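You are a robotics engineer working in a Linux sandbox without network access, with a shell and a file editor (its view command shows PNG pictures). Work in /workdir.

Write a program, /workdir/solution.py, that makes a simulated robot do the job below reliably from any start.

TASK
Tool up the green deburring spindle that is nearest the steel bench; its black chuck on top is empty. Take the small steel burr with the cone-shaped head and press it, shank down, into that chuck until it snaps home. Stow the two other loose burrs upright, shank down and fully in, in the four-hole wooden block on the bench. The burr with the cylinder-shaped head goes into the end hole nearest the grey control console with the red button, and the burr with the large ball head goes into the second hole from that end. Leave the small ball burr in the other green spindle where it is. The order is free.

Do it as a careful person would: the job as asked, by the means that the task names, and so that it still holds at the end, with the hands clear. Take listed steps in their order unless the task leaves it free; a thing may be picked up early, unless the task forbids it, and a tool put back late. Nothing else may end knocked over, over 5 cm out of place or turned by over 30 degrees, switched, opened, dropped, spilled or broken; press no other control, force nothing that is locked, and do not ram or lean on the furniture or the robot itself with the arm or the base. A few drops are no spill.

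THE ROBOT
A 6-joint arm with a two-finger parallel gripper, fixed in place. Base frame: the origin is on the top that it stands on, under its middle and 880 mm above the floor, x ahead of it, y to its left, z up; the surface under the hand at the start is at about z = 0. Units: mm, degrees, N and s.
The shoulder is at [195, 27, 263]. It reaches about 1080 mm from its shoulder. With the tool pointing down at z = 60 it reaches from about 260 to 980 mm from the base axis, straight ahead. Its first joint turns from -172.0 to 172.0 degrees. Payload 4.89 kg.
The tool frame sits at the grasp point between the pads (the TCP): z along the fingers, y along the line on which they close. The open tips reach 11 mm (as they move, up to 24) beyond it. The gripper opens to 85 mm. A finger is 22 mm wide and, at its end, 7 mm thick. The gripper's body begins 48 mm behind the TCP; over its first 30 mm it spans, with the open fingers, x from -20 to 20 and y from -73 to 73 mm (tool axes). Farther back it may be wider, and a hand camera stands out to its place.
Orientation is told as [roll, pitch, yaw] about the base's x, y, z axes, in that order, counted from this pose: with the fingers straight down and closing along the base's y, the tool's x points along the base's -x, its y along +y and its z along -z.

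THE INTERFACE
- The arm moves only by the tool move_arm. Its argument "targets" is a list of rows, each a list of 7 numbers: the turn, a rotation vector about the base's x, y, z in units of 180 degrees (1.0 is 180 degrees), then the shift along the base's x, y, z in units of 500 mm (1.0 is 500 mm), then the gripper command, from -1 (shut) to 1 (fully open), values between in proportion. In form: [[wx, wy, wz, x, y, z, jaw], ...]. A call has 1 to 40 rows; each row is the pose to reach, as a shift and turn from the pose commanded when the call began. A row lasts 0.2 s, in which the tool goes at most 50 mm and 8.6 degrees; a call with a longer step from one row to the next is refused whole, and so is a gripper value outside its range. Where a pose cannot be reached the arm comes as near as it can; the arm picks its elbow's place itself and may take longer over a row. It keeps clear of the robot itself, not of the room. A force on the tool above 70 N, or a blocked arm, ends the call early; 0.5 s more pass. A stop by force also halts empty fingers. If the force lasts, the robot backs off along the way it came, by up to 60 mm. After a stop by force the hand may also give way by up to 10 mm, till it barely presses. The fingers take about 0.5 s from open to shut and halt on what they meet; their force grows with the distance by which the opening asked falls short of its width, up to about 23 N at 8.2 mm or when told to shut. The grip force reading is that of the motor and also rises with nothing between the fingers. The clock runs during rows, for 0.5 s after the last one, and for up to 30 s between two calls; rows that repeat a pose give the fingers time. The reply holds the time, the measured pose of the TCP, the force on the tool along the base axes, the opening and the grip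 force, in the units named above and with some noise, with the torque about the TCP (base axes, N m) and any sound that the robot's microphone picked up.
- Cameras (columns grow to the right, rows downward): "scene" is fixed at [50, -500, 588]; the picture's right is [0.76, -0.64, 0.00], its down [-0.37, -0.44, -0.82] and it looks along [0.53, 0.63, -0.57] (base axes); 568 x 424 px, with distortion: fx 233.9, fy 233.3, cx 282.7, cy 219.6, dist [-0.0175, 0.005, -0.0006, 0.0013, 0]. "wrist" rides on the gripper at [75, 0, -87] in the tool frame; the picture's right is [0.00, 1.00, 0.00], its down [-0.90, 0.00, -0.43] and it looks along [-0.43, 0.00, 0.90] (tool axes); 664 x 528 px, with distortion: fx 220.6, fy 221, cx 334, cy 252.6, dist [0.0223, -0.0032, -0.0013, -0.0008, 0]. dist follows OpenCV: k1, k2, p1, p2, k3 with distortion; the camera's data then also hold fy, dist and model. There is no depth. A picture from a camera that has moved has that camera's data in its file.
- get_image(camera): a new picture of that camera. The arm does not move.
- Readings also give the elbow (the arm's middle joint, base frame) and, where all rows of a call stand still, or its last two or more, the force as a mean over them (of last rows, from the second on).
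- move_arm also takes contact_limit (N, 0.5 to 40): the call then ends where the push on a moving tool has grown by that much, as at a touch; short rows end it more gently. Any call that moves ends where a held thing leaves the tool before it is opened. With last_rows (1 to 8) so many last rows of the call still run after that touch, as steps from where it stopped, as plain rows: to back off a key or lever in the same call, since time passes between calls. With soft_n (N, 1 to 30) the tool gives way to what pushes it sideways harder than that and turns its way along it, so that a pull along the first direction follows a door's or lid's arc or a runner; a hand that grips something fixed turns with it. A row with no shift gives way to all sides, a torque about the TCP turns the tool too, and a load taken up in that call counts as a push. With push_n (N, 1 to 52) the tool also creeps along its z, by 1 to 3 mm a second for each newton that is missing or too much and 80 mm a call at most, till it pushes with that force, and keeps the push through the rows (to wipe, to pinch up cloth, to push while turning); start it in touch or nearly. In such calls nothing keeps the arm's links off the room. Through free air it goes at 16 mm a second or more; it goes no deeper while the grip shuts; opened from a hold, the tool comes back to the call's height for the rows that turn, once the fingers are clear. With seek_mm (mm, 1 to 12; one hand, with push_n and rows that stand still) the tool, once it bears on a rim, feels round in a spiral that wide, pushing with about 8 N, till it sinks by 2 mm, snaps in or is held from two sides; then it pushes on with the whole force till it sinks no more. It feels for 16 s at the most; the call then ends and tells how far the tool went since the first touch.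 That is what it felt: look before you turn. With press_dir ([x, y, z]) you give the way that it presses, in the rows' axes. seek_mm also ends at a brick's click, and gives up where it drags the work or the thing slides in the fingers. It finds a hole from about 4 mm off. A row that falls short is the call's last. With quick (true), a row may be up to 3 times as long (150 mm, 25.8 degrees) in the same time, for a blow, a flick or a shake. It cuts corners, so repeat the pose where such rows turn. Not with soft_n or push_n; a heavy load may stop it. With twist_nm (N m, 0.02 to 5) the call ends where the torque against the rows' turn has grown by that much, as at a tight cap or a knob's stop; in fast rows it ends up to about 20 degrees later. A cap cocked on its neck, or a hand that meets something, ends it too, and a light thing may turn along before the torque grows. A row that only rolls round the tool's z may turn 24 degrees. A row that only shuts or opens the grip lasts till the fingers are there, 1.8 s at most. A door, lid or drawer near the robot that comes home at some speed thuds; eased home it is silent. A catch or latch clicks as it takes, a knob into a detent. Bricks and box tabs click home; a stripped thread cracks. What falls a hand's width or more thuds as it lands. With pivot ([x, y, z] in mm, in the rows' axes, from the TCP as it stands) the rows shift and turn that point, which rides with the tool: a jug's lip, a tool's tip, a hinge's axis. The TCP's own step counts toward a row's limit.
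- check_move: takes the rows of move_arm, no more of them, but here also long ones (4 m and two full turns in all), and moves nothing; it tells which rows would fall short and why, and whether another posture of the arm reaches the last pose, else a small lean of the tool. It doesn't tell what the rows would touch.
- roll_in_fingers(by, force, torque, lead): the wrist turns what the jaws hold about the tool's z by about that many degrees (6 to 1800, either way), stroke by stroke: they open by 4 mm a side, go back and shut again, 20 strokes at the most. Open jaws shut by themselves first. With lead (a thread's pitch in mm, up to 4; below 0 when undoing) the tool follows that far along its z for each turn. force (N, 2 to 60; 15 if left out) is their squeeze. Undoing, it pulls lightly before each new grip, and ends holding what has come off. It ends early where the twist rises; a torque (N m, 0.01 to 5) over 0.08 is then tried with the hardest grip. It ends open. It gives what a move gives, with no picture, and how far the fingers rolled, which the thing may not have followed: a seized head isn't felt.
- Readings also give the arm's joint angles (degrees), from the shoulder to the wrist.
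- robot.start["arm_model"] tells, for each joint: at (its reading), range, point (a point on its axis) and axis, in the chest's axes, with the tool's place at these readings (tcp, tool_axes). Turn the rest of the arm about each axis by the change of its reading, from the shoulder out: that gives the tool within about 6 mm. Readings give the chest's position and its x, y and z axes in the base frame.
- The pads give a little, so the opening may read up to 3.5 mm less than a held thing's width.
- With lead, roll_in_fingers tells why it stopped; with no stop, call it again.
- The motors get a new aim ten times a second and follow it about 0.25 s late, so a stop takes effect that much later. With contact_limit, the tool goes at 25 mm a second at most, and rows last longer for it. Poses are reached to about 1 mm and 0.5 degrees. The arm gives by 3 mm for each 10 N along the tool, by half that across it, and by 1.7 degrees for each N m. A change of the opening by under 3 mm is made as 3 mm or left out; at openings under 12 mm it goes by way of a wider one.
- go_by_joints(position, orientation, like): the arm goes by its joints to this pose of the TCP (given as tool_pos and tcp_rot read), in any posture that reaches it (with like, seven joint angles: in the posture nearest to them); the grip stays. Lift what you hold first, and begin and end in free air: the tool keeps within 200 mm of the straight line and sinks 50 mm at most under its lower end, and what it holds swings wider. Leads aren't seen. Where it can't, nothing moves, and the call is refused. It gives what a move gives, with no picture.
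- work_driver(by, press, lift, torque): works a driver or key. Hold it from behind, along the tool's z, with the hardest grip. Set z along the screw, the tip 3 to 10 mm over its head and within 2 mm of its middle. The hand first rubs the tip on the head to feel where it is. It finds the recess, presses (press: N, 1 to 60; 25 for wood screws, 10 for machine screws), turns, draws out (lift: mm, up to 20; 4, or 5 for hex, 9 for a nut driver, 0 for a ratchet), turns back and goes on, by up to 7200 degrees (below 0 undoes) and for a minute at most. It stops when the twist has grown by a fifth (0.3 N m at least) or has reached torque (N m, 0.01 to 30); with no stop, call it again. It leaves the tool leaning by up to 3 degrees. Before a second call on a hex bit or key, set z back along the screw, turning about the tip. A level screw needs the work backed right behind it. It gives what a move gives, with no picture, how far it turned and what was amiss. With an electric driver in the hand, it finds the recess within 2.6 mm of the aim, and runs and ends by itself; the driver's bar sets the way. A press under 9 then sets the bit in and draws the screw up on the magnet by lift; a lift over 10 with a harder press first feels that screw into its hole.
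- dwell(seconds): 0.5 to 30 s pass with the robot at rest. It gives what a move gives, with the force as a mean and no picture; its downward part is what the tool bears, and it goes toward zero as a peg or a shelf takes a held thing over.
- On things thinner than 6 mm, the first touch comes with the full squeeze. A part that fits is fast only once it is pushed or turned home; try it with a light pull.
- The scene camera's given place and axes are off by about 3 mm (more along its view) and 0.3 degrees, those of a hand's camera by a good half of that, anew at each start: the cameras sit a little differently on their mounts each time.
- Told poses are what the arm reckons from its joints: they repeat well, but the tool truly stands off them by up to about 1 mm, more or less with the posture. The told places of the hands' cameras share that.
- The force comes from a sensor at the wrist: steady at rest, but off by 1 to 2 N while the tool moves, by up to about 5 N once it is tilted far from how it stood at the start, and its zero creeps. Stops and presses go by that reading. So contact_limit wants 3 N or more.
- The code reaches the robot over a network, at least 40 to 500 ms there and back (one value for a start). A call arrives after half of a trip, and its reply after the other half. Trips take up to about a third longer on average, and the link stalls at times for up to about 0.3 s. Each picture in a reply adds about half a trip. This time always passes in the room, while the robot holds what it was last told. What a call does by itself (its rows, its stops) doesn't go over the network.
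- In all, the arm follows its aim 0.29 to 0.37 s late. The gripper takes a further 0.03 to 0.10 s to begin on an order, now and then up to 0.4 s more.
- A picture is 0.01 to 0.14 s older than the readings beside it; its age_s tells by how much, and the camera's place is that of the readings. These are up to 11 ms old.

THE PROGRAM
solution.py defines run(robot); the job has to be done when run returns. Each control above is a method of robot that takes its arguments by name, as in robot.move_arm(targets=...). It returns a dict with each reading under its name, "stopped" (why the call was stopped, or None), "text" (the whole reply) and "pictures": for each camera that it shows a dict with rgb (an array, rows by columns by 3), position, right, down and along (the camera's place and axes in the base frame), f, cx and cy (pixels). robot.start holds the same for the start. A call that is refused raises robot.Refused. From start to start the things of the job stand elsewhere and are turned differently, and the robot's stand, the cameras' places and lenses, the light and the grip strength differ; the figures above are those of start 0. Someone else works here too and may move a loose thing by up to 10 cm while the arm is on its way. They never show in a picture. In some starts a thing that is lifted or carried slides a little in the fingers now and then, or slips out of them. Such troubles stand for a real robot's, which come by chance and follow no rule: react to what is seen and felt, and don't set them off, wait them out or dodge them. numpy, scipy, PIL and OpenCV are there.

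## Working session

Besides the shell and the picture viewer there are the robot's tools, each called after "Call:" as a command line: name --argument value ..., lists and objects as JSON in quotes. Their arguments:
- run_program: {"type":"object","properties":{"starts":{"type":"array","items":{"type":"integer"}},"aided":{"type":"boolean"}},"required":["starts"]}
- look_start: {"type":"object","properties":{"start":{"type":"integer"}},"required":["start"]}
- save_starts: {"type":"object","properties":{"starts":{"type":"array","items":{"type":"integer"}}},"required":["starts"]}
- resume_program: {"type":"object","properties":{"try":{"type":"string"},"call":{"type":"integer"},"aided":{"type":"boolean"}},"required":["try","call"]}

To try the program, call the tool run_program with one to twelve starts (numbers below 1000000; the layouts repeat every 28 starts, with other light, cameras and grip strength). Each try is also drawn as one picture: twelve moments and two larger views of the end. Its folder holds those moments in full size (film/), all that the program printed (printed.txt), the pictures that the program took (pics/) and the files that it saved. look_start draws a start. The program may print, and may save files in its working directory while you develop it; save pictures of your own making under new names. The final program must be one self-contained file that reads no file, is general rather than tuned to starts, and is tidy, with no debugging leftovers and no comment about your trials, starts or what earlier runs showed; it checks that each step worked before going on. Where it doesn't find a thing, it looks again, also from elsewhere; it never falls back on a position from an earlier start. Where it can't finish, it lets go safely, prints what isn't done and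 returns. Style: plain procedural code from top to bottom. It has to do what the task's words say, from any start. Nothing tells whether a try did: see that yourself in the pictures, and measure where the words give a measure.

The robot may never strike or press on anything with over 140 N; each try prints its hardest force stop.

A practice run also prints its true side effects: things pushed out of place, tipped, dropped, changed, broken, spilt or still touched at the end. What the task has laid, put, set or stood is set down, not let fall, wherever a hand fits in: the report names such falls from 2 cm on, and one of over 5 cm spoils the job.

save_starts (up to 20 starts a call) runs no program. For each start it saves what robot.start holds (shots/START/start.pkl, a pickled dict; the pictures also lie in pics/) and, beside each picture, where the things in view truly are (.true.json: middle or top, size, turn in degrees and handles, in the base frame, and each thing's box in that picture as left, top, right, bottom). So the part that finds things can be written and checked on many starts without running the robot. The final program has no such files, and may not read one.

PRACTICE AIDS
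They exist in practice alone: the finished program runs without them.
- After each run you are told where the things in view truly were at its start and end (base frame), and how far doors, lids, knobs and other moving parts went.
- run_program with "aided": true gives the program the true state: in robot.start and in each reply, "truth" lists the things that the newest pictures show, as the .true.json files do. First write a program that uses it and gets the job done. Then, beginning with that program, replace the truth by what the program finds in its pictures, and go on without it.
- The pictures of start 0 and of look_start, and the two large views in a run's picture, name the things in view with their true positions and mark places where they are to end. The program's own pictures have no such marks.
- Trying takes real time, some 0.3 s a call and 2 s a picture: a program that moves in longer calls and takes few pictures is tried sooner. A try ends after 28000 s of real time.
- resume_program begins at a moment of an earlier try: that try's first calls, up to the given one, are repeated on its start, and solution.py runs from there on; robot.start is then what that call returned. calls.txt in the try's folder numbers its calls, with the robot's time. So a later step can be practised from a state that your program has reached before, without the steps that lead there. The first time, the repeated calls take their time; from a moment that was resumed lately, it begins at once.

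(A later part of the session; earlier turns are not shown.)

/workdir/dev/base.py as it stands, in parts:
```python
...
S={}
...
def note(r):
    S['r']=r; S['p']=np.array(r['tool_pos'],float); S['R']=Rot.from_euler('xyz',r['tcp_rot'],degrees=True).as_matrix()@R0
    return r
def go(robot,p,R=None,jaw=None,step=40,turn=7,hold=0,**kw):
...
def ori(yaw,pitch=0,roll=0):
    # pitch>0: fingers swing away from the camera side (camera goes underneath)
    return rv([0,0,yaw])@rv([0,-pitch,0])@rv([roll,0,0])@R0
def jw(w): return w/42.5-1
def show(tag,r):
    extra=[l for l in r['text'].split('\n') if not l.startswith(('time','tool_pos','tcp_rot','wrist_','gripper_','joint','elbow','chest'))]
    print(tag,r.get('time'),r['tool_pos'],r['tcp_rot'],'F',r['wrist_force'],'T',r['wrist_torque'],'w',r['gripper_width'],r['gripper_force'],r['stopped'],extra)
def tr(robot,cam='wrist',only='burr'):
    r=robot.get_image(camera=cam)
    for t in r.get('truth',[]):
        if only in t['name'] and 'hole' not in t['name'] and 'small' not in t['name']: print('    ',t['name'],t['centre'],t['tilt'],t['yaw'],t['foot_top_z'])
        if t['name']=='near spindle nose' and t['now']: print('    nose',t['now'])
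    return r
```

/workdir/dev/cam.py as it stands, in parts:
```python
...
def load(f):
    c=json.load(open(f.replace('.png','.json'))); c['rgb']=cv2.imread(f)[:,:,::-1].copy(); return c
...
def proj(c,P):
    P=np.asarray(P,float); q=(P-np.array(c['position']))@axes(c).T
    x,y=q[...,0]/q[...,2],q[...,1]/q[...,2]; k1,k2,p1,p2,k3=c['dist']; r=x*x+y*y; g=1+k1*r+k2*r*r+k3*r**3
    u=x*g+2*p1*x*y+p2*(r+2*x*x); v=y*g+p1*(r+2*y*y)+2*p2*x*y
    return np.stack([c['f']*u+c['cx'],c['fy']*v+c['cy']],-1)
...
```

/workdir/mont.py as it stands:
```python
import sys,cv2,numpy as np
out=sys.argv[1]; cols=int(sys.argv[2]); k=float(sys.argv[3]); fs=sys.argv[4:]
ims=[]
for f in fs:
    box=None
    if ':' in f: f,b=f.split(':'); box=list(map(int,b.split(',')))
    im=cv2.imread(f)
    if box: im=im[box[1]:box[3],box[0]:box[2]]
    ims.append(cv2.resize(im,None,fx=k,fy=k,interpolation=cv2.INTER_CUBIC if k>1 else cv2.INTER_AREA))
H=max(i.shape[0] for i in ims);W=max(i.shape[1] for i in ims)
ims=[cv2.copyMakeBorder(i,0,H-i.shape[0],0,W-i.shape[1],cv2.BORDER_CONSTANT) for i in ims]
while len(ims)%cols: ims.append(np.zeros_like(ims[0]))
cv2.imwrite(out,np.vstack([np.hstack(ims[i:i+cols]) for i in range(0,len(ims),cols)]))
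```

```bash
cd /workdir; cat > dev/e5.py <<'E'
def run(robot):
    note(robot.start); S['jaw']=1
    def cam_at(C,R):
        go(robot,np.array(C)-R@[75,0,-87],R,hold=1); robot.get_image(camera='wrist')
    go(robot,[270,-261,380],ori(0))
    go(robot,[270,-281,150],ori(0))
    cam_at([189,-300,120],ori(0))
    cam_at([189,-300,100],ori(0,-10))
    go(robot,[270,-281,150],ori(0))
    cam_at([120,-290,75],ori(0,30))
    cam_at([120,-290,65],ori(0,40))
    go(robot,[270,-281,150],ori(0))
    S['jaw']=jw(26)
    go(robot,[270,-261,100],ori(0))
    go(robot,[270,-261,58],ori(0),step=10,hold=2)
    go(robot,None,jaw=-1,hold=3)
    go(robot,[270,-261,100],step=4,hold=2); tr(robot,only='cone')
    go(robot,[270,-200,100],step=4,hold=2); tr(robot,only='cone')
    go(robot,[270,-200,345],step=8,hold=2); tr(robot,only='cone')
    go(robot,[428,-44.4,345],step=8,hold=2); tr(robot,only='cone')
    go(robot,[428,-44.4,335],step=8,hold=2); tr(robot,only='cone')
    for z in (331,329,327,324,321,318,316,314,312,310,308):
        r=go(robot,[428,-44.4,z],hold=2); print(z,r['tool_pos'],r['wrist_force'],[l for l in r['text'].split('\n') if 'sound' in l or 'click' in l]); tr(robot,only='cone')
E
cat dev/base.py dev/e5.py > solution.py
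```

```text
(no output)
```

Call:
run_program --starts '[28]' --aided true

```text
start 28: the program ran to its end; ended at 63 s after 47 calls; force stops 2, the hardest at 98 N; side effects: burr cone is still touched; picture: runs/008_start28/film.png
truly, at the start (base frame, mm): near spindle chuck middle [428.0, -45.0, 273.0], turned to 0.0 degrees (shut 0.0, open 360.0); cylinder burr middle [189.0, -300.0, 4.0], turned -90.0 degrees; fourth burr hole top [270.0, -369.0, 8.0], turned -90.0 degrees; large ball burr middle [178.0, -267.0, 23.0], turned 109.0 degrees; third burr hole top [270.0, -333.0, 8.0], turned -90.0 degrees; near spindle nose middle [428.0, -45.0, 204.0], turned to 0.0 degrees (shut -4.0, open 4.0); small ball burr middle [780.0, -35.0, 284.0], turned -90.0 degrees; far spindle chuck middle [780.0, -35.0, 267.0], turned to 0.0 degrees (shut 0.0, open 360.0); far spindle nose middle [780.0, -35.0, 201.0], turned to 0.0 degrees (shut -4.0, open 4.0)
truly, at the end (base frame, mm): near spindle chuck middle [428.0, -46.0, 273.0], turned to -9.1 degrees (shut 0.0, open 360.0); cylinder burr middle [189.0, -300.0, 4.0], turned -90.0 degrees; fourth burr hole top [270.0, -369.0, 8.0], turned -90.0 degrees; large ball burr middle [178.0, -267.0, 23.0], turned 109.0 degrees; third burr hole top [270.0, -333.0, 8.0], turned -90.0 degrees; cone burr middle [428.0, -46.0, 307.0], turned -73.0 degrees; near spindle nose middle [428.0, -45.0, 204.0], turned to 0.7 degrees (shut -4.0, open 4.0); far spindle chuck middle [780.0, -35.0, 267.0], turned to 0.0 degrees (shut 0.0, open 360.0); far spindle nose middle [780.0, -35.0, 201.0], turned to 0.0 degrees (shut -4.0, open 4.0); far spindle air hose middle [573.0, -104.0, -93.0]; float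 air hose middle [575.0, -101.0, -102.0]
truly, parts that move: near spindle chuck turns from 0 (shut) to 360 (open) degrees: 0 at the start, -9.2 to 0 on the way, -9.1 at the end; near spindle nose turns from -4 (shut) to 4 (open) degrees: 0 at the start, -0.3 to 0.7 on the way, 0.7 at the end; far spindle chuck turns from 0 (shut) to 360 (open) degrees: 0 at the start, 0 to 0 on the way, 0 at the end; far spindle nose turns from -4 (shut) to 4 (open) degrees: 0 at the start, 0 to 0 on the way, 0 at the end; near spindle switch turns from 0 (shut) to 80 (open) degrees: 0 at the start, 0 to 0 on the way, 0 at the end; far spindle switch turns from 0 (shut) to 80 (open) degrees: 0 at the start, 0 to 0 on the way, 0 at the end
     cone burr [269.0, -262.0, 71.0] 7 -72.0 [46.0, 97.0]
     cone burr [269.0, -201.0, 72.0] 7 -72.0 [46.0, 98.0]
     cone burr [269.0, -201.0, 316.0] 7 -72.0 [291.0, 342.0]
     cone burr [427.0, -45.0, 316.0] 8 -72.0 [291.0, 342.0]
     cone burr [427.0, -45.0, 307.0] 8 -72.0 [281.0, 332.0]
331 [425.2, -46.6, 326.5] [-0.2, -0.1, 11.4] []
     cone burr [427.0, -46.0, 306.0] 9 -72.0 [281.0, 332.0]
    nose -0.2
329 [425.2, -46.7, 326.4] [-0.1, -0.1, 14.1] []
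     cone burr [427.0, -46.0, 306.0] 10 -72.0 [280.0, 332.0]
    nose -0.3
327 [425.2, -46.9, 326.3] [-0.2, -0.5, 19.4] []
     cone burr [428.0, -46.0, 306.0] 10 -72.0 [280.0, 332.0]
    nose -0.3
324 [426.2, -47.2, 326.1] [-1.2, -0.3, 26.7] []
     cone burr [428.0, -46.0, 306.0] 11 -72.0 [280.0, 332.0]
    nose -0.3
321 [426.0, -46.6, 322.1] [0.2, 1.1, 23.2] []
     cone burr [428.0, -46.0, 306.0] 7 -73.0 [281.0, 332.0]
    nose 0.2
318 [425.9, -46.0, 319.1] [0.4, 1.5, 24.3] []
     cone burr [428.0, -45.0, 307.0] 5 -73.0 [281.0, 332.0]
    nose 0.3
316 [426.5, -46.6, 317.5] [0.4, 2.0, 25.3] []
     cone burr [428.0, -46.0, 306.0] 5 -73.0 [281.0, 332.0]
    nose 0.6
314 [426.2, -46.4, 316.4] [0.6, 2.1, 26.4] []
     cone burr [428.0, -46.0, 306.0] 5 -73.0 [281.0, 332.0]
    nose 0.6
312 [426.0, -46.0, 314.6] [0.4, 1.4, 26.4] []
     cone burr [428.0, -45.0, 307.0] 4 -73.0 [281.0, 332.0]
    nose 0.5
310 [426.4, -46.3, 312.4] [1.1, 2.7, 27.4] []
     cone burr [428.0, -46.0, 307.0] 3 -73.0 [281.0, 332.0]
    nose 0.7
308 [426.2, -46.1, 311.6] [0.8, 2.4, 28.8] []
     cone burr [428.0, -46.0, 307.0] 3 -73.0 [281.0, 332.0]
    nose 0.7
```

```bash
cd /workdir/runs/008_start28; head -16 calls.txt; ls pics/*.png | xargs -n1 basename | tr '\n' ' '; cd pics;  python3 ../../../mont.py /tmp/a.png 2 1.2 004_wrist.png 006_wrist.png 009_wrist.png 011_wrist.png
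```

```text
1 2.2 s move_arm
2 4.2 s move_arm
3 5.8 s move_arm
4 5.9 s get_image
5 7.2 s move_arm
6 7.8 s get_image
7 9.4 s move_arm
8 11.4 s move_arm
9 11.5 s get_image
10 12.8 s move_arm
11 12.9 s get_image
12 14.9 s move_arm
13 16.8 s move_arm
14 19.0 s move_arm
15 20.8 s move_arm
16 24.1 s move_arm
000_scene.png 000_wrist.png 005_wrist.png 007_wrist.png 011_wrist.png 013_wrist.png 021_wrist.png 023_wrist.png 026_wrist.png 029_wrist.png 031_wrist.png 033_wrist.png 035_wrist.png 038_wrist.png 040_wrist.png 042_wrist.png 045_wrist.png 047_wrist.png 049_wrist.png 051_wrist.png 054_wrist.png 056_wrist.png [ WARN:0@0.021] global loadsave.cpp:275 findDecoder imread_('004_wrist.png'): can't open/read file: check file path/integrity
Traceback (most recent call last):
  File "/workdir/runs/008_start28/pics/../../../mont.py", line 9, in <module>
    ims.append(cv2.resize(im,None,fx=k,fy=k,interpolation=cv2.INTER_CUBIC if k>1 else cv2.INTER_AREA))
               ~~~~~~~~~~^^^^^^^^^^^^^^^^^^^^^^^^^^^^^^^^^^^^^^^^^^^^^^^^^^^^^^^^^^^^^^^^^^^^^^^^^^^^
cv2.error: OpenCV(4.12.0) /io/opencv/modules/imgproc/src/resize.cpp:4208: error: (-215:Assertion failed) !ssize.empty() in function 'resize'
```

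View /tmp/a.png

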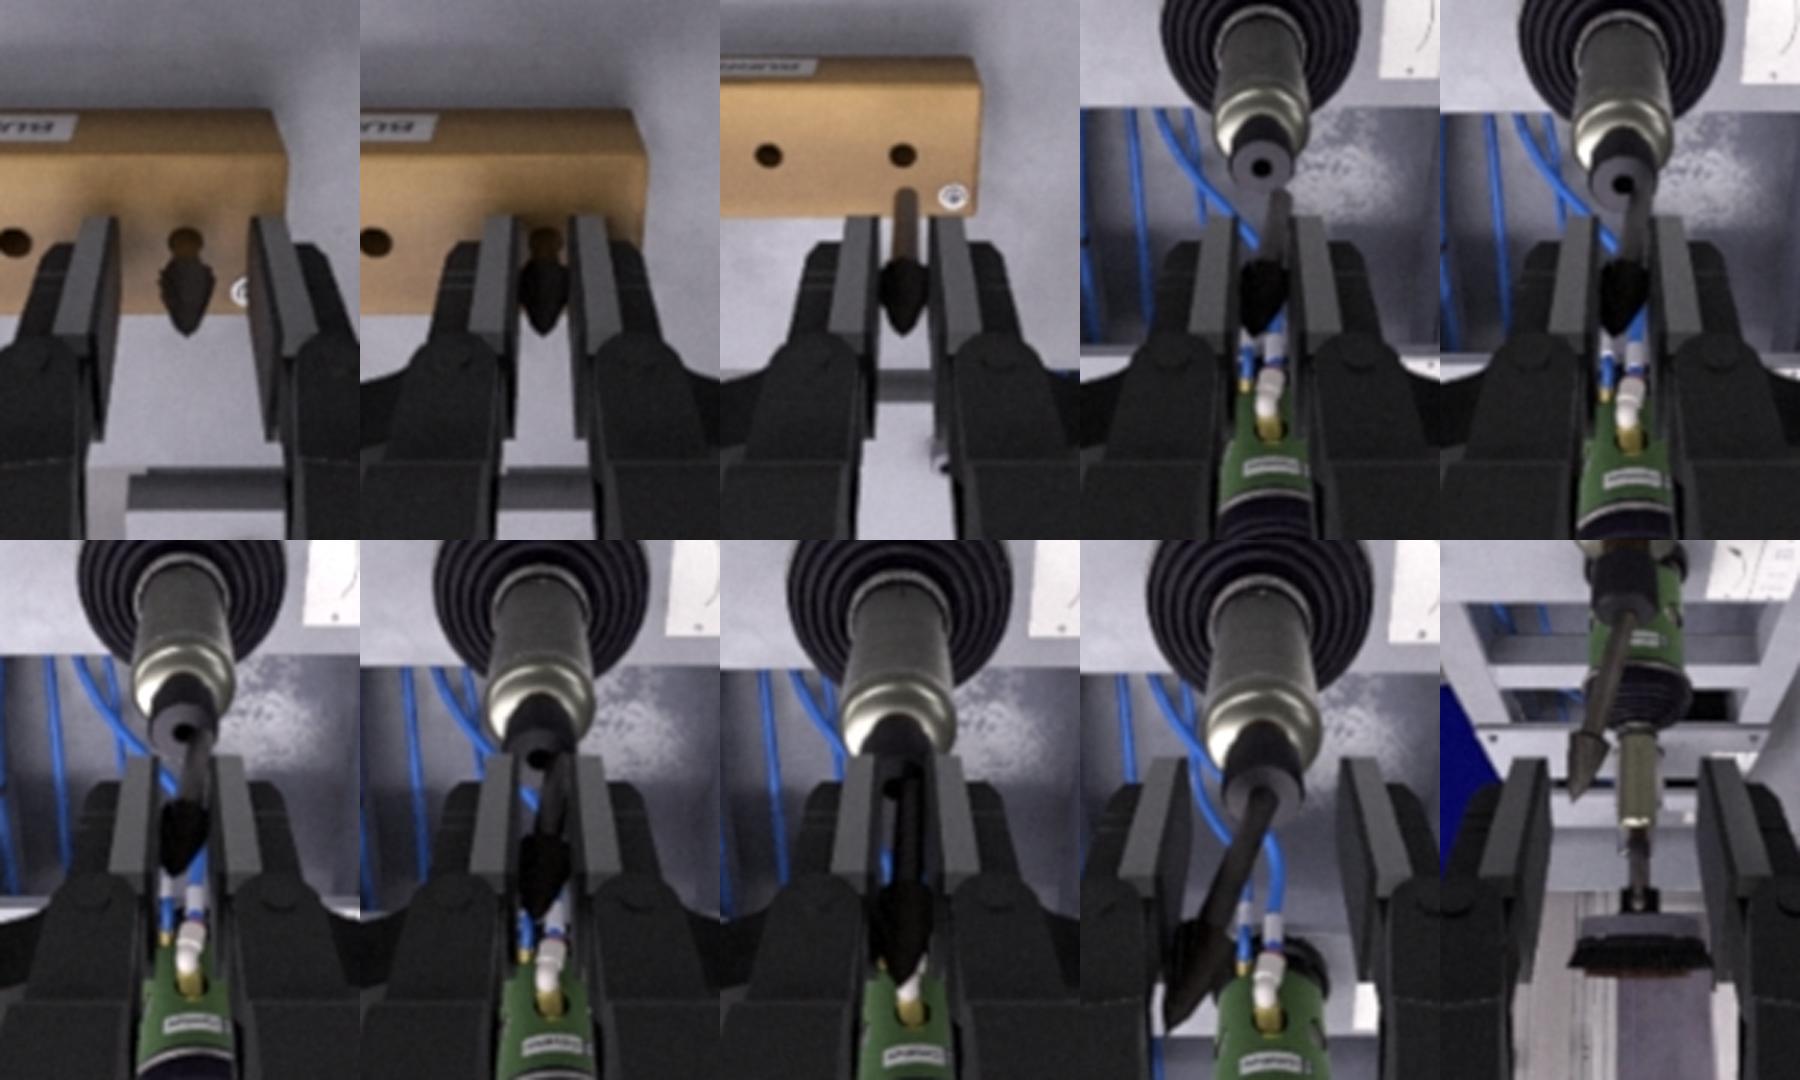

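```bash
cd /workdir/runs/008_start28/pics; python3 - <<'E'
import sys; sys.path.insert(0,'/workdir/dev')
from cam import *
out=[]
for n,P in ((5,[189,-300,4]),(7,[189,-300,4]),(11,[189,-300,4]),(11,[178,-267,23]),(13,[178,-267,23]),(13,[270,-261,42])):
    c=load(f'{n:03d}_wrist.png'); u,v=proj(c,P).round().astype(int); print(n,c['position'],u,v)
    im=c['rgb'][max(v-70,0):v+70,u-35:u+35,::-1]; im=(255*(im/255.)**.7).astype(np.uint8)
    out.append(cv2.resize(im,(280,560),interpolation=cv2.INTER_CUBIC))
cv2.imwrite('/tmp/a.png',np.hstack(out))
E
```

```text
5 [189.6, -300.7, 126.7] 335 145
7 [191.0, -301.7, 133.2] 337 163
11 [120.4, -290.6, 74.1] 314 209
11 [120.4, -290.6, 74.1] 404 225
13 [119.7, -291.2, 72.6] 406 220
13 [119.7, -291.2, 72.6] 381 336
```

View /tmp/a.png

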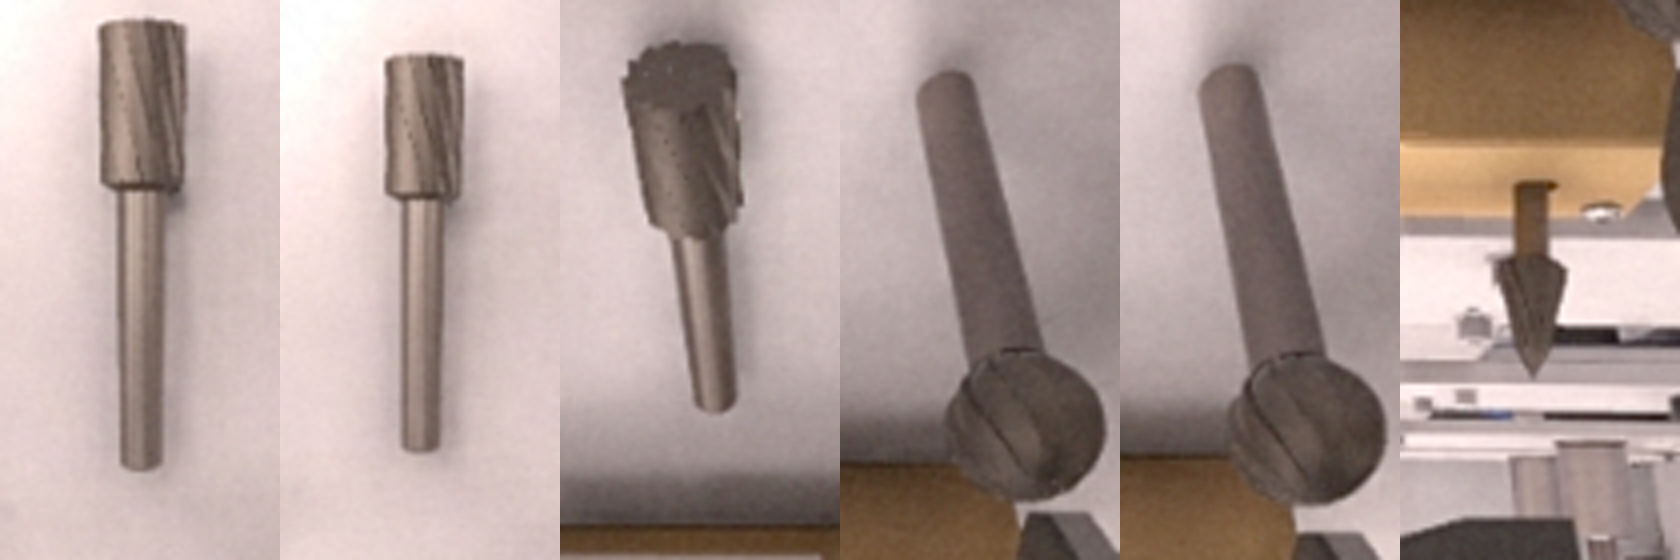

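```bash
cd /workdir; mkdir -p src; python3 - <<'E'
import pickle,numpy as np
for s in (0,1,6,11,23,35):
    st=pickle.load(open(f'shots/{s}/start.pkl','rb')); m=st['arm_model']; P=np.array(m['point']); A=np.array(m['axis'])
    w=st['pictures']['wrist']
    print(st['chest position'],P[0],((P-P[0])@A[1]).round(1),np.linalg.norm(np.diff(P,axis=0),axis=1).round(1),w['cx'],w['cy'],w['dist'], (w['position']-np.array(st['tool_pos'])).round(1))
E
cat > src/a_head.py <<'E'
"""Press the cone burr into the near spindle and stow the two other burrs in the block.

Lengths are in mm, angles in degrees and forces in N. Places are in the robot's base frame
unless they are called "tool" or "cell" places. A burr is told by its tip (the end of its
shank) and its axis (from the tip to the head).
"""
from types import SimpleNamespace as Record

import cv2
import numpy as np
from scipy.optimize import least_squares
from scipy.spatial.transform import Rotation

UP = np.array([0.0, 0.0, 1.0])
FINGERS_DOWN = np.diag([-1.0, 1.0, -1.0])
CAMERA_IN_TOOL = np.array([75.0, 0.0, -87.7])

# The shank and the head of each burr as rows of (distance from the tip, radius).
BALL_ARC = np.radians(np.arange(30, 181, 15))
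SHAPES = {
    "cone": (np.array([[0, 3], [32, 3.0]]),
             np.array([[32, 3.6], [34, 5.6], [40, 4.2], [46, 2.1], [50, 0.1]])),
    "cylinder": (np.array([[0, 3], [32, 3.0]]), np.array([[32, 4.2], [33, 5], [48, 5.0]])),
    "ball": (np.array([[0, 3], [34, 3.0]]),
             np.c_[39 - 5.9 * np.cos(BALL_ARC), 0.05 + 5.8 * np.sin(BALL_ARC)]),
}
LENGTH = {"cone": 50.0, "cylinder": 48.0, "ball": 45.0}
GRIP_AT = {"cone": 34.0, "cylinder": 40.0, "ball": 39.0}
HEAD_RADIUS = {"cone": 5.5, "cylinder": 5.0, "ball": 5.7}

# The block, whose middle on the bench is the origin of the cell frame.
# The cell's y runs along the block, away from the console; holes count from the console.
BLOCK_TOP = 26.0
HOLE_FLOOR = 8.0
HOLE_Y = (-54.0, -18.0, 18.0, 54.0)
GOAL_HOLE = {"cylinder": 0, "ball": 1}
CHUCK_TOP = 282.0
CHUCK_DEPTH = 18.0


class Stuck(Exception):
    """A step that cannot be carried out."""


# ---------------------------------------------------------------- geometry

def unit(v):
    return np.asarray(v, float) / (np.linalg.norm(v, axis=-1, keepdims=True) + 1e-12)


def norm(v):
    return float(np.linalg.norm(v))


def turn(degrees):
    return Rotation.from_rotvec(degrees, degrees=True).as_matrix()


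def turn_between(a, b):
    across = np.cross(a, b)
    return turn(unit(across) * np.degrees(np.arctan2(norm(across), a @ b)))


def angle_between(a, b):
    return float(np.degrees(np.arccos(np.clip(unit(a) @ unit(b), -1, 1))))


def heading(degrees):
    return np.array([np.cos(np.radians(degrees)), np.sin(np.radians(degrees)), 0.0])


def bearing(v):
    return float(np.degrees(np.arctan2(v[1], v[0])))


def wrap(degrees):
    return (degrees + 180) % 360 - 180


def attitude(yaw, lean=0.0):
    """Tool axes for a yaw; a positive lean lowers the camera's side of the hand."""
    return turn([0, 0, yaw]) @ turn([0, -lean, 0]) @ FINGERS_DOWN


def box_corners(low, high):
    return np.array([[x, y, z] for x in (low[0], high[0]) for y in (low[1], high[1])
                     for z in (low[2], high[2])], float)


def box_distance(points, low, high):
    out = np.maximum(np.asarray(low) - points, points - np.asarray(high))
    return np.linalg.norm(np.maximum(out, 0), axis=-1) + np.minimum(out.max(-1), 0)


def segment_distance(points, a, b):
    share = np.clip((points - a) @ (b - a) / ((b - a) @ (b - a)), 0, 1)
    return np.linalg.norm(points - a - share[..., None] * (b - a), axis=-1)


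E
cat > src/b_pic.py <<'E'
# ---------------------------------------------------------------- pictures

def finger_reach(width):
    """How far the fingertips lie beyond the TCP at this opening."""
    return 24.0 - 13.0 * (width / 85.0) ** 2


def make_view(picture, pos=None, rot=None, width=None):
    """A picture with its camera; for the wrist camera also the hand's pose and opening."""
    rgb = np.asarray(picture["rgb"])
    view = Record(rgb=rgb, grey=cv2.GaussianBlur(rgb.astype(np.float32).mean(2), (0, 0), 0.5),
                  origin=np.array(picture["position"], float),
                  axes=np.array([picture["right"], picture["down"], picture["along"]], float),
                  focal=np.array([picture["f"], picture.get("fy", picture["f"])], float),
                  centre=np.array([picture["cx"], picture["cy"]], float),
                  dist=np.array(picture.get("dist", np.zeros(5)), float),
                  pos=pos, rot=rot, free=np.ones(rgb.shape[:2], np.uint8))
    view.told = view.origin, view.axes
    view.width = width
    if pos is not None:
        mask_hand(view)
    return view


def mount_camera(view, offset):
    """Correct a wrist view by the camera's offset on its mount: a shift and a turn."""
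    origin, axes = view.told
    view.origin, view.axes = origin + offset[:3] @ axes, turn(offset[3:]) @ axes


def mask_hand(view):
    """Mark where the picture is not hidden by the hand itself."""
    half, reach = view.width / 2, finger_reach(view.width)
    view.free[:] = 1
    view.free[380:] = 0
    for side in (-1, 1):
        pad = box_corners((-11, side * half, reach - 38), (11, side * (half + 7), reach))
        back = box_corners((-11, side * (half + 6), reach - 45), (11, side * (half + 15), reach - 3))
        link = np.vstack([box_corners((-19, side * (half + 1), reach - 60),
                                      (19, side * (half + 30), reach - 42)),
                          box_corners((-19, side * 10, -62), (19, side * 72, -55))])
        for part in (pad, back, link):
            hull = cv2.convexHull(project(view, view.pos + part @ view.rot.T).astype(np.float32))
            cv2.fillConvexPoly(view.free, np.round(hull * 8).astype(np.int32), 0, shift=3)
    view.free = cv2.erode(view.free, np.ones((3, 3), np.uint8))


def project(view, points):
    local = (np.asarray(points, float) - view.origin) @ view.axes.T
    depth = np.maximum(local[..., 2], 1e-3)
    x, y = np.clip(local[..., 0] / depth, -2.2, 2.2), np.clip(local[..., 1] / depth, -2.2, 2.2)
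    k1, k2, p1, p2, k3 = view.dist
    r = x * x + y * y
    gain = 1 + r * (k1 + r * (k2 + r * k3))
    bent = np.stack([x * gain + 2 * p1 * x * y + p2 * (r + 2 * x * x),
                     y * gain + 2 * p2 * x * y + p1 * (r + 2 * y * y)], -1)
    return bent * view.focal + view.centre


def rays(view, pixels):
    matrix = np.array([[view.focal[0], 0, view.centre[0]], [0, view.focal[1], view.centre[1]],
                       [0, 0, 1]])
    flat = cv2.undistortPoints(np.array(pixels, float).reshape(-1, 1, 2), matrix, view.dist)[:, 0]
    return unit(np.c_[flat, np.ones(len(flat))] @ view.axes)


def on_level(view, pixels, z):
    """Where the rays through these pixels meet the level z."""
    way = rays(view, pixels)
    return view.origin + way * ((z - view.origin[2]) / np.minimum(way[:, 2], -1e-3))[:, None]


def pixels_per_mm(view, point):
    return view.focal[0] / max((point - view.origin) @ view.axes[2], 1.0)


def sample(image, pixels, how=cv2.INTER_LINEAR):
    spots = np.asarray(pixels, np.float32)
    rows = spots.reshape(-1, spots.shape[-2], 2)
    return cv2.remap(image, rows, None, how).reshape(spots.shape[:-1] + image.shape[2:])


def in_sight(view, pixels):
    return sample(view.free, pixels, cv2.INTER_NEAREST) > 0


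def blobs(mask, least):
    """The pixels (column, row) of each patch of a mask, the largest patch first."""
    count, labels, stats, _ = cv2.connectedComponentsWithStats(mask.astype(np.uint8))
    found = []
    for index in sorted(range(1, count), key=lambda i: -stats[i, 4]):
        left, top, wide, high, area = stats[index]
        if area >= least:
            patch = labels[top:top + high, left:left + wide] == index
            found.append(np.argwhere(patch)[:, ::-1] + [left, top])
    return found


E
cat > src/c_fit.py <<'E'
# ---------------------------------------------------------------- fitting a burr's outline

def burr_outline(view, kind, tip, axis, floor=None):
    """Points on the burr's outline in a view, with their outward normals in the picture.

    Points below the level floor (inside a hole) and points behind the hand are left out.
    """
    side = unit(np.cross(axis, view.origin - tip))
    around = np.linspace(0, 2 * np.pi, 24, endpoint=False)[:, None]
    ring = np.cos(around) * side + np.sin(around) * np.cross(side, axis)
    loops = []
    for part in SHAPES[kind]:
        solid = (tip + part[:, 0, None, None] * axis + part[:, 1, None, None] * ring).reshape(-1, 3)
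        flat = project(view, solid)
        order = cv2.convexHull(flat.astype(np.float32), returnPoints=False)[:, 0]
        order = np.r_[order, order[0]]
        edge = np.diff(flat[order], axis=0)
        loops.append((solid[order], flat[order], unit(edge[:, ::-1] * [1, -1]),
                      np.r_[0, np.cumsum(np.linalg.norm(edge, axis=1))]))
    points, normals = [], []
    for (solid, _, outward, run), (_, other, other_outward, _) in zip(loops, loops[::-1]):
        marks = np.linspace(0, run[-1], int(np.clip(run[-1] / 1.2, 12, 90)), endpoint=False)
        spots = np.stack([np.interp(marks, run, solid[:, i]) for i in range(3)], 1)
        flat = project(view, spots)
        keep = (flat @ other_outward.T - (other[:-1] * other_outward).sum(1)).max(1) > 0.8
        keep &= in_sight(view, flat)
        if floor is not None:
            keep &= spots[:, 2] > floor
        points.append(spots[keep])
        normals.append(outward[np.clip(np.searchsorted(run, marks, "right") - 1,
                                       0, len(outward) - 1)][keep])
    return np.vstack(points), np.vstack(normals)


def edge_strength(view, pixels, normals):
    """The relative rise of brightness across these pixels, along the normals."""
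    inner = sample(view.grey, pixels - 0.8 * normals)
    outer = sample(view.grey, pixels + 0.8 * normals)
    return (outer - inner) / (outer + inner + 30), outer - inner


def find_edges(view, pixels, normals, reach):
    """For each pixel, how far along its normal the best dark-to-light edge lies, and its worth."""
    steps = np.arange(-reach - 0.5, reach + 0.6, 0.25)
    strength, rise = edge_strength(view, pixels[:, None] + steps[:, None] * normals[:, None],
                                   normals[:, None])
    peak = np.zeros_like(rise, bool)
    peak[:, 2:-2] = (rise[:, 2:-2] >= rise[:, 1:-3]) & (rise[:, 2:-2] > rise[:, 3:-1])
    merit = np.where(peak, np.tanh(strength / 0.15), 0) * np.exp(-0.5 * (steps / reach) ** 2)
    best = np.clip(merit.argmax(1), 2, len(steps) - 3)
    rows = np.arange(len(pixels))
    before, here, after = (rise[rows, best + i] for i in (-2, 0, 2))
    fine = np.clip(0.25 * (after - before) / np.maximum(2 * here - before - after, 1e-3), -0.2, 0.2)
    worth = np.clip((strength[rows, best] - 0.02) / 0.06, 0, 1) * (merit.max(1) > 0)
    return steps[best] + fine, worth


def carry_points(points, old, new):
    """Points of a burr as they lie once the burr has gone from one (tip, axis) to another."""
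    along = (points - old[0]) @ old[1]
    return points + (new[0] - old[0]) + along[:, None] * (new[1] - old[1])


def fit_burr(views, kind, pose_of, spread, start=None, floor=None, reaches=(3, 2, 1.5, 1, 1)):
    """Fit a burr to the edges in the views.

    pose_of maps numbers, which are expected to be zero within spread, to a tip and an axis.
    Gives the burr with its support: the share of its outline that lies on an edge.
    """
    spread = np.r_[spread, 0.25]
    numbers = np.zeros(len(spread))
    if start is not None:
        numbers[:-1] = start
    support, seen = 0.0, 0
    for stage, reach in enumerate((*reaches, 1.0)):
        pose = pose_of(numbers[:-1])
        nudged = [pose_of(numbers[:-1] + 0.05 * step) for step in np.eye(len(spread) - 1)]
        slopes, gaps, worths = [], [], []
        for view in views:
            points, normals = burr_outline(view, kind, *pose, floor)
            if len(points) < 8:
                continue
            pixels = project(view, points)
            gap, worth = find_edges(view, pixels + numbers[-1] * normals, normals, reach)
            moves = [((project(view, carry_points(points, pose, other)) - pixels) * normals).sum(1)
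                     for other in nudged]
            slopes.append(np.c_[np.array(moves).T / 0.05, np.ones(len(points))])
            gaps.append(gap)
            worths.append(worth)
        if not gaps:
            break
        slope, gap, worth = np.vstack(slopes), np.concatenate(gaps), np.concatenate(worths)
        if stage == len(reaches):
            support, seen = float(np.mean(worth * np.exp(-0.5 * (gap / 0.55) ** 2))), len(gap)
            break
        change = np.zeros(len(spread))
        for scale in (reach, reach / 2, reach / 3):
            weight = 2 * worth / (1 + ((gap - slope @ change) / scale) ** 2) ** 2
            change = np.linalg.solve((slope.T * weight) @ slope + np.diag(spread ** -2),
                                     (slope.T * weight) @ gap - numbers / spread ** 2)
        numbers += change
    tip, axis = pose_of(numbers[:-1])
    return Record(kind=kind, tip=tip, axis=axis, support=support, seen=seen, numbers=numbers[:-1])


def free_pose(kind, tip, axis, frame):
    """A pose_of for fit_burr: shifts of the head along a frame's axes, then two swivels."""
    head = tip + GRIP_AT[kind] * axis
    first = unit(frame[:, 1] - (frame[:, 1] @ axis) * axis)
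    second = np.cross(first, axis)

    def pose_of(numbers):
        way = unit(axis + np.tan(np.radians(numbers[3])) * first
                   + np.tan(np.radians(numbers[4])) * second)
        return head + frame @ numbers[:3] - GRIP_AT[kind] * way, way
    return pose_of


E
cat > dev/off.py <<'E'
import json,glob,os,sys
import numpy as np, cv2
G={}
for f in sorted(glob.glob('/workdir/src/*.py')):
    exec(compile(open(f).read(),f,'exec'),globals())
MOUNT=np.array([[0,1,0],[-.9025,0,-.4306],[-.4306,0,.9025]])
def lv(f,width=85.,offset=None):
    c=json.load(open(f.replace('.png','.json'))); c['rgb']=cv2.imread(f)[:,:,::-1].copy()
    if 'scene' in f: return make_view(c)
    A=np.array([c['right'],c['down'],c['along']]); R=A.T@MOUNT; p=np.array(c['position'])-R@CAMERA_IN_TOOL
    v=make_view(c,p,R,width)
    if offset is not None: mount_camera(v,np.array(offset))
    return v
def draw(v,b,k=5,half=(45,60),floor=None,mask=True):
    u0,v0=(project(v,b.tip+25*b.axis)-half).round().astype(int)
    M=np.array([[k,0,-u0*k+(k-1)/2],[0,k,-v0*k+(k-1)/2]],float)
    im=cv2.warpAffine((255*(v.rgb[:,:,::-1]/255.)**.7).astype(np.uint8),M,(2*half[0]*k,2*half[1]*k),flags=cv2.INTER_CUBIC)
    if mask:
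        m=cv2.warpAffine(v.free,M,(2*half[0]*k,2*half[1]*k),flags=cv2.INTER_NEAREST)
        im[cv2.morphologyEx(m,cv2.MORPH_GRADIENT,np.ones((2,2),np.uint8))>0]=(255,128,0)
    P,N=burr_outline(v,b.kind,b.tip,b.axis,floor)
    for p in project(v,P): cv2.circle(im,tuple((M@[*p,1]).round().astype(int).tolist()),1,(0,255,0),-1)
    cv2.putText(im,f'{b.kind} {b.support:.2f}',(2,14),0,.5,(0,0,255))
    return im
def sheet(ims,cols,out='/tmp/a.png'):
    ims=list(ims)
    while len(ims)%cols: ims.append(ims[0]*0)
    cv2.imwrite(out,np.vstack([np.hstack(ims[i:i+cols]) for i in range(0,len(ims),cols)]))
np.set_printoptions(precision=2,suppress=True,linewidth=200)
E
cat > dev/t1.py <<'E'
from off import *
out=[]
d='/workdir/runs/008_start28/pics/'
V=[lv(d+f'{n:03d}_wrist.png') for n in (5,7,11,13)]
for kind,tip,ax,fl in (('cylinder',[213,-300,3],unit([-1,0,.045]),None),('ball',[178,-267,0],UP,None),('cone',[270,-261,8],UP,27)):
    b=fit_burr(V,kind,free_pose(kind,np.array(tip,float),ax,np.eye(3)),[3,3,3,5,5],floor=fl,reaches=(6,4,3,2,1.5,1,1)); print(kind,b.tip,b.axis,b.support,b.numbers)
    out+= [draw(V[0],b,3,(45,70),fl),draw(V[2],b,3,(45,70),fl)]
d='/workdir/runs/006_start0/pics/'
for n in (9,13):
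    v=lv(d+f'{n:03d}_wrist.png',10.9)
    b=fit_burr([v],'cone',free_pose('cone',v.pos-49*UP,UP,v.rot),[1,1,1,8,8],reaches=(6,4,3,2,1.5,1,1)); print(b.tip,b.axis,b.support,b.numbers); out.append(draw(v,b,6,(22,35))); out[-1]=cv2.resize(out[-1],(270,420))
d='/workdir/runs/008_start28/pics/'
for n in (21,23,26,29):
    v=lv(d+f'{n:03d}_wrist.png',10.9)
    b=fit_burr([v],'cone',free_pose('cone',v.pos-52*UP,UP,v.rot),[1,1,1,8,8],reaches=(6,4,3,2,1.5,1,1)); print(b.tip-v.pos,b.axis,b.support,b.numbers); out.append(draw(v,b,6,(22,35))); out[-1]=cv2.resize(out[-1],(270,420))
sheet(out,6)
E
cd dev; time python3 t1.py
```

```text
[-0.1, -0.0, 263.0] [60.  0.  0.] [  0. 138. 138.   7.   7. 134. 134.] [138.    0.  444.8 392.1 127.  141.4] 334.0 252.6 [ 0.0223 -0.0032 -0.0013 -0.0008  0.    ] [-75.1  -0.1  87.7]
[0.1, 0.0, 263.0] [60.  0.  0.] [  0.  138.  138.    7.    7.  134.  133.9] [138.    0.  444.8 392.  127.  141.5] 334.0 252.6 [ 0.0223 -0.0032 -0.0013 -0.0008  0.    ] [-75.3  -0.2  87.4]
[-0.0, -0.1, 262.8] [60.  0.  0.] [  0. 138. 138.   7.   7. 134. 134.] [138.    0.  444.8 392.  127.1 141.5] 334.0 252.6 [ 0.0223 -0.0032 -0.0013 -0.0008  0.    ] [-75.   -0.1  87.4]
[-0.1, 0.0, 263.1] [60.  0.  0.] [  0.  138.  138.    7.    7.  134.  133.9] [138.    0.  444.8 392.  126.9 141.5] 334.0 252.6 [ 0.0223 -0.0032 -0.0013 -0.0008  0.    ] [-75.1   0.2  87.6]
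[0.2, -0.1, 262.8] [60.  0.  0.] [  0. 138. 138.   7.   7. 134. 134.] [138.    0.  444.8 392.  127.  141.4] 334.0 252.6 [ 0.0223 -0.0032 -0.0013 -0.0008  0.    ] [-75.1   0.1  87.7]
[0.0, -0.1, 262.9] [60.  0.  0.] [  0.  138.  138.    7.    7.  134.1 134. ] [138.    0.  444.8 391.9 127.  141.4] 334.0 252.6 [ 0.0223 -0.0032 -0.0013 -0.0008  0.    ] [-75.    0.2  87.7]
cylinder [ 211.91 -300.06    1.47] [-1.    0.    0.08] 0.8116370341719579 [-1.    0.11 -0.09  0.24  2.06]
ball [ 176.49 -266.97   -0.43] [-0.01 -0.    1.  ] 0.5977067955278473 [-1.79 -0.12 -0.43 -0.23 -0.41]
cone [ 267.99 -260.08    7.25] [ 0.03 -0.08  1.  ] 0.6498559046200256 [-0.91 -1.91 -0.89 -4.76  1.85]
[ 270.02 -259.92   50.58] [-0.01 -0.02  1.  ] 0.9203206088949578 [ 0.03  0.56  0.21 -1.08 -0.8 ]
[428.8  -39.2  296.37] [-0.02 -0.13  0.99] 0.7573300343783491 [-0.09  0.49  0.02 -7.61 -1.4 ]
[ -2.14   5.43 -50.46] [ 0.11 -0.15  0.98] 0.5381834238410652 [-1.35  0.49 -1.17 -8.39  6.23]
[  4.63   3.65 -50.14] [-0.06 -0.11  0.99] 0.8686455079763343 [-2.45 -0.15 -1.93 -6.43 -3.28]
[ -3.9    6.1  -50.36] [ 0.15 -0.16  0.98] 0.5011733251106345 [-1.04  0.63 -0.96 -9.33  8.7 ]
[ -0.54   0.85 -50.76] [ 0.07 -0.04  1.  ] 0.4373495699498019 [-1.59 -0.66 -1.33 -2.53  3.87]
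real	0m1.383s
user	0m1.217s
sys	0m0.200s
```

View /tmp/a.png

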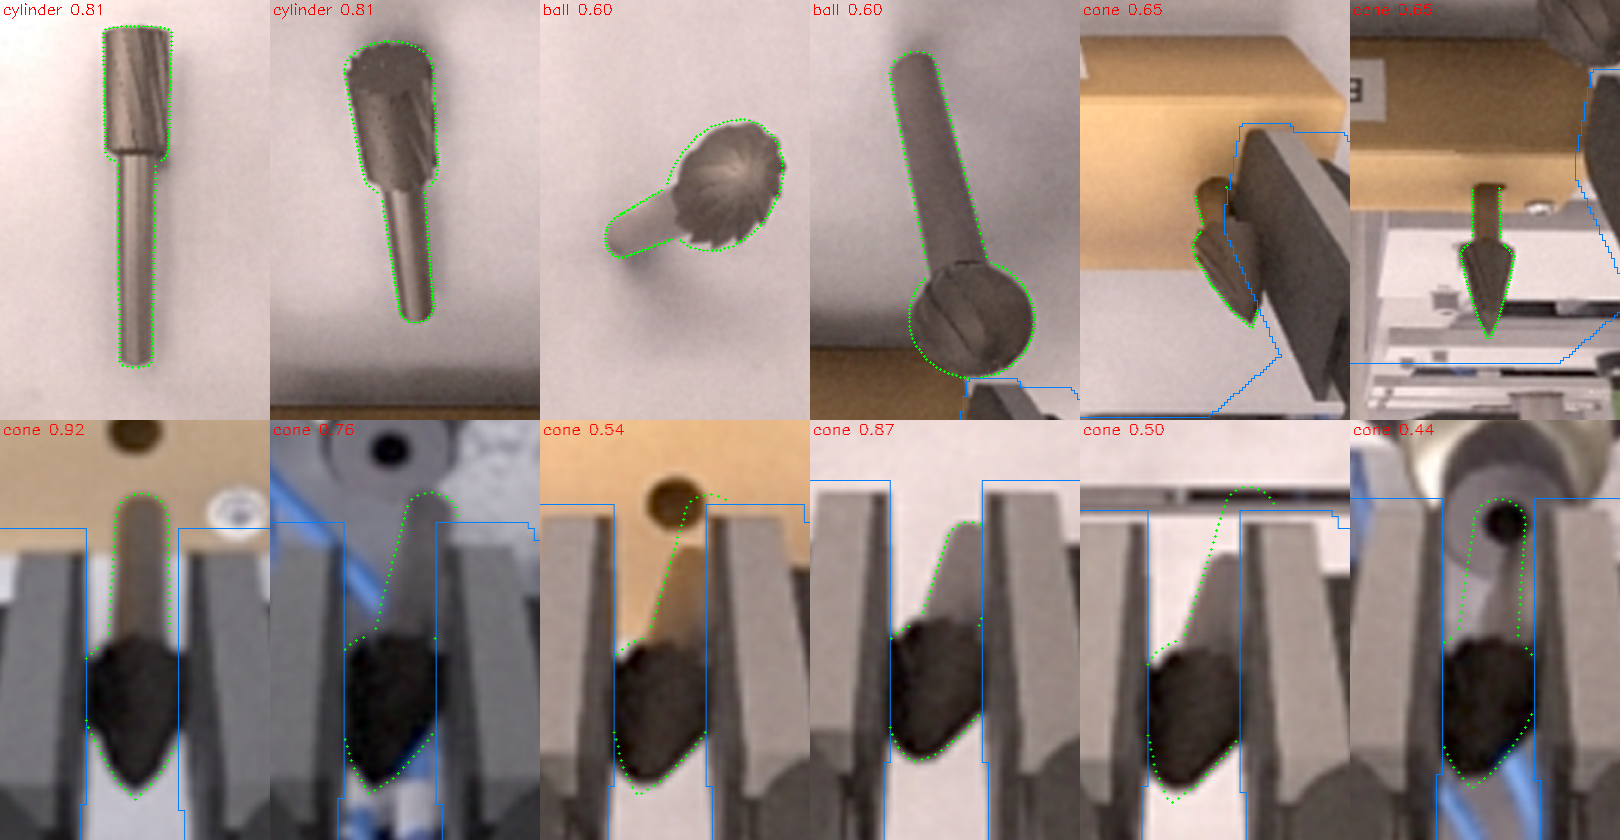

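```bash
cd /workdir; cat > dev/e6.py <<'E'
def run(robot):
    note(robot.start); S['jaw']=-1
    def rep(tag,r): print(tag,(S['p']-p0).round(1),(S['p']-P).round(1),r['tcp_rot'],r['wrist_force'],r['stopped'])
    go(robot,[270,-261,380],ori(0))
    p0=P=np.array([270,-315,70.]); go(robot,P,ori(0),hold=1)
    for d in ([0,0,0],[0,0,-1],[0,0,-2],[0,0,-3],[0,0,-8],[0,0,-13],[0,0,-8],[0,0,-13],[.3,0,-13],[.6,0,-13],[.9,0,-13],[.6,0,-13],[.3,0,-13],[0,0,-13],[0,0,0],[0,0,-13]):
        P=p0+d; rep('m',go(robot,P,step=3,hold=1))
    for lim,st in ((3,1),(4,2),(4,5),(3,.5)):
        P=p0+[0,0,-25]; r=go(robot,P,step=st,contact_limit=lim); rep('c',r); show('',r)
        r=note(robot.dwell(seconds=1)); rep('d',r)
        P=S['p']+[0,0,6]; rep('u',go(robot,P,step=3,hold=1))
    go(robot,[220,-315,70])
    P=np.array([220,-315,15]); go(robot,[220,-315,30]); r=go(robot,P,step=1,contact_limit=3); show('bench',r)
    go(robot,[220,-315,70])
E
cat dev/base.py dev/e6.py > solution.py
```

```text
(no output)
```

Call:
run_program --starts '[2]' --aided true

```text
start 2: the program ran to its end; ended at 52 s after 34 calls; force stops 0; side effects: none; picture: runs/009_start2/film.png
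truly, at the start (base frame, mm): near spindle chuck middle [428.0, -44.0, 273.0], turned to 0.0 degrees (shut 0.0, open 360.0); cylinder burr middle [189.0, -300.0, 4.0], turned -90.0 degrees; fourth burr hole top [270.0, -369.0, 8.0], turned -90.0 degrees; large ball burr middle [114.0, -300.0, 23.0], turned -176.0 degrees; third burr hole top [270.0, -333.0, 8.0], turned -90.0 degrees; near spindle nose middle [428.0, -44.0, 204.0], turned to 0.0 degrees (shut -4.0, open 4.0)
truly, at the end (base frame, mm): near spindle chuck middle [428.0, -44.0, 273.0], turned to 0.0 degrees (shut 0.0, open 360.0); cylinder burr middle [189.0, -300.0, 4.0], turned -90.0 degrees; fourth burr hole top [270.0, -369.0, 8.0], turned -90.0 degrees; large ball burr middle [114.0, -300.0, 23.0], turned -176.0 degrees; third burr hole top [270.0, -333.0, 8.0], turned -90.0 degrees; near spindle switch middle [219.0, -465.0, 110.0], turned to 0.0 degrees (shut 0.0, open 80.0); far spindle switch middle [219.0, -540.0, 110.0], turned to 0.0 degrees (shut 0.0, open 80.0); near brush switch middle [219.0, -615.0, 110.0], turned to 0.0 degrees (shut 0.0, open 80.0); green parts tray middle [40.0, -625.0, 20.0], turned -91.0 degrees; near spindle nose middle [428.0, -44.0, 204.0], turned to 0.0 degrees (shut -4.0, open 4.0); far brush switch middle [219.0, -690.0, 110.0], turned to 0.0 degrees (shut 0.0, open 80.0); far spindle air hose middle [573.0, -104.0, -93.0]
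truly, parts that move: near spindle chuck turns from 0 (shut) to 360 (open) degrees: 0 at the start, 0 to 0 on the way, 0 at the end; near spindle nose turns from -4 (shut) to 4 (open) degrees: 0 at the start, 0 to 0 on the way, 0 at the end; near spindle switch turns from 0 (shut) to 80 (open) degrees: 0 at the start, 0 to 0 on the way, 0 at the end; far spindle switch turns from 0 (shut) to 80 (open) degrees: 0 at the start, 0 to 0 on the way, 0 at the end; near brush switch turns from 0 (shut) to 80 (open) degrees: 0 at the start, 0 to 0 on the way, 0 at the end; far brush switch turns from 0 (shut) to 80 (open) degrees: 0 at the start, 0 to 0 on the way, 0 at the end
70.2, -314.6, 51.4] [0.1, 0.0, -0.1] F [0.8, -0.3, 0.7] T [0.04, 0.08, 0.0] w 0.0 19.7 stopped in row 6: the force on the tool changed by as much as was asked; the commanded pose now lies on the row's line, as far along as the tool got ["stopped in row 6: the force on the tool changed by as much as was asked; the commanded pose now lies on the row's line, as far along as the tool got"]
d [  0.2   0.4 -18.6] [0.2 0.4 6.4] [0.1, 0.0, -0.1] [0.4, -0.2, 0.1] None
u [ -0.3   0.2 -12.9] [-0.5 -0.2 -0.3] [0.1, 0.0, -0.1] [-0.1, 0.0, -0.7] None
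c [  0.2  -0.7 -18.5] [ 0.2 -0.7  6.5] [0.1, 0.0, -0.1] [0.0, -0.6, 0.9] stopped in row 3: the force on the tool changed by as much as was asked; the commanded pose now lies on the row's line, as far along as the tool got
 37.1 [270.2, -315.7, 51.5] [0.1, 0.0, -0.1] F [0.0, -0.6, 0.9] T [0.04, 0.01, 0.0] w 0.0 19.2 stopped in row 3: the force on the tool changed by as much as was asked; the commanded pose now lies on the row's line, as far along as the tool got ["stopped in row 3: the force on the tool changed by as much as was asked; the commanded pose now lies on the row's line, as far along as the tool got"]
d [  0.2  -0.7 -18.5] [ 0.2 -0.7  6.5] [0.1, 0.0, -0.1] [0.0, -0.5, 0.5] None
u [  0.   -0.7 -12.9] [-0.2  0.  -0.4] [0.1, 0.0, -0.1] [0.7, 0.4, -0.1] None
c [  0.   -0.3 -18.5] [ 0.  -0.3  6.5] [0.1, 0.0, -0.1] [0.2, 0.2, 0.6] stopped in row 15: the force on the tool changed by as much as was asked; the commanded pose now lies on the row's line, as far along as the tool got
 43.7 [270.0, -315.3, 51.5] [0.1, 0.0, -0.1] F [0.2, 0.2, 0.6] T [-0.02, 0.03, 0.01] w 0.0 19.2 stopped in row 15: the force on the tool changed by as much as was asked; the commanded pose now lies on the row's line, as far along as the tool got ["stopped in row 15: the force on the tool changed by as much as was asked; the commanded pose now lies on the row's line, as far along as the tool got"]
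d [  0.   -0.3 -18.5] [ 0.  -0.3  6.5] [0.1, 0.0, -0.1] [0.0, 0.2, 0.4] None
u [  0.3  -0.5 -12.7] [ 0.3 -0.2 -0.2] [0.1, 0.0, -0.1] [0.1, 0.8, -0.1] None
bench 51.1 [219.9, -315.2, 23.4] [0.1, 0.0, -0.1] F [-0.1, 0.3, 0.2] T [-0.06, -0.02, 0.02] w 0.0 19.8 stopped in row 9: the force on the tool changed by as much as was asked; the commanded pose now lies on the row's line, as far along as the tool got ["stopped in row 9: the force on the tool changed by as much as was asked; the commanded pose now lies on the row's line, as far along as the tool got"]
```

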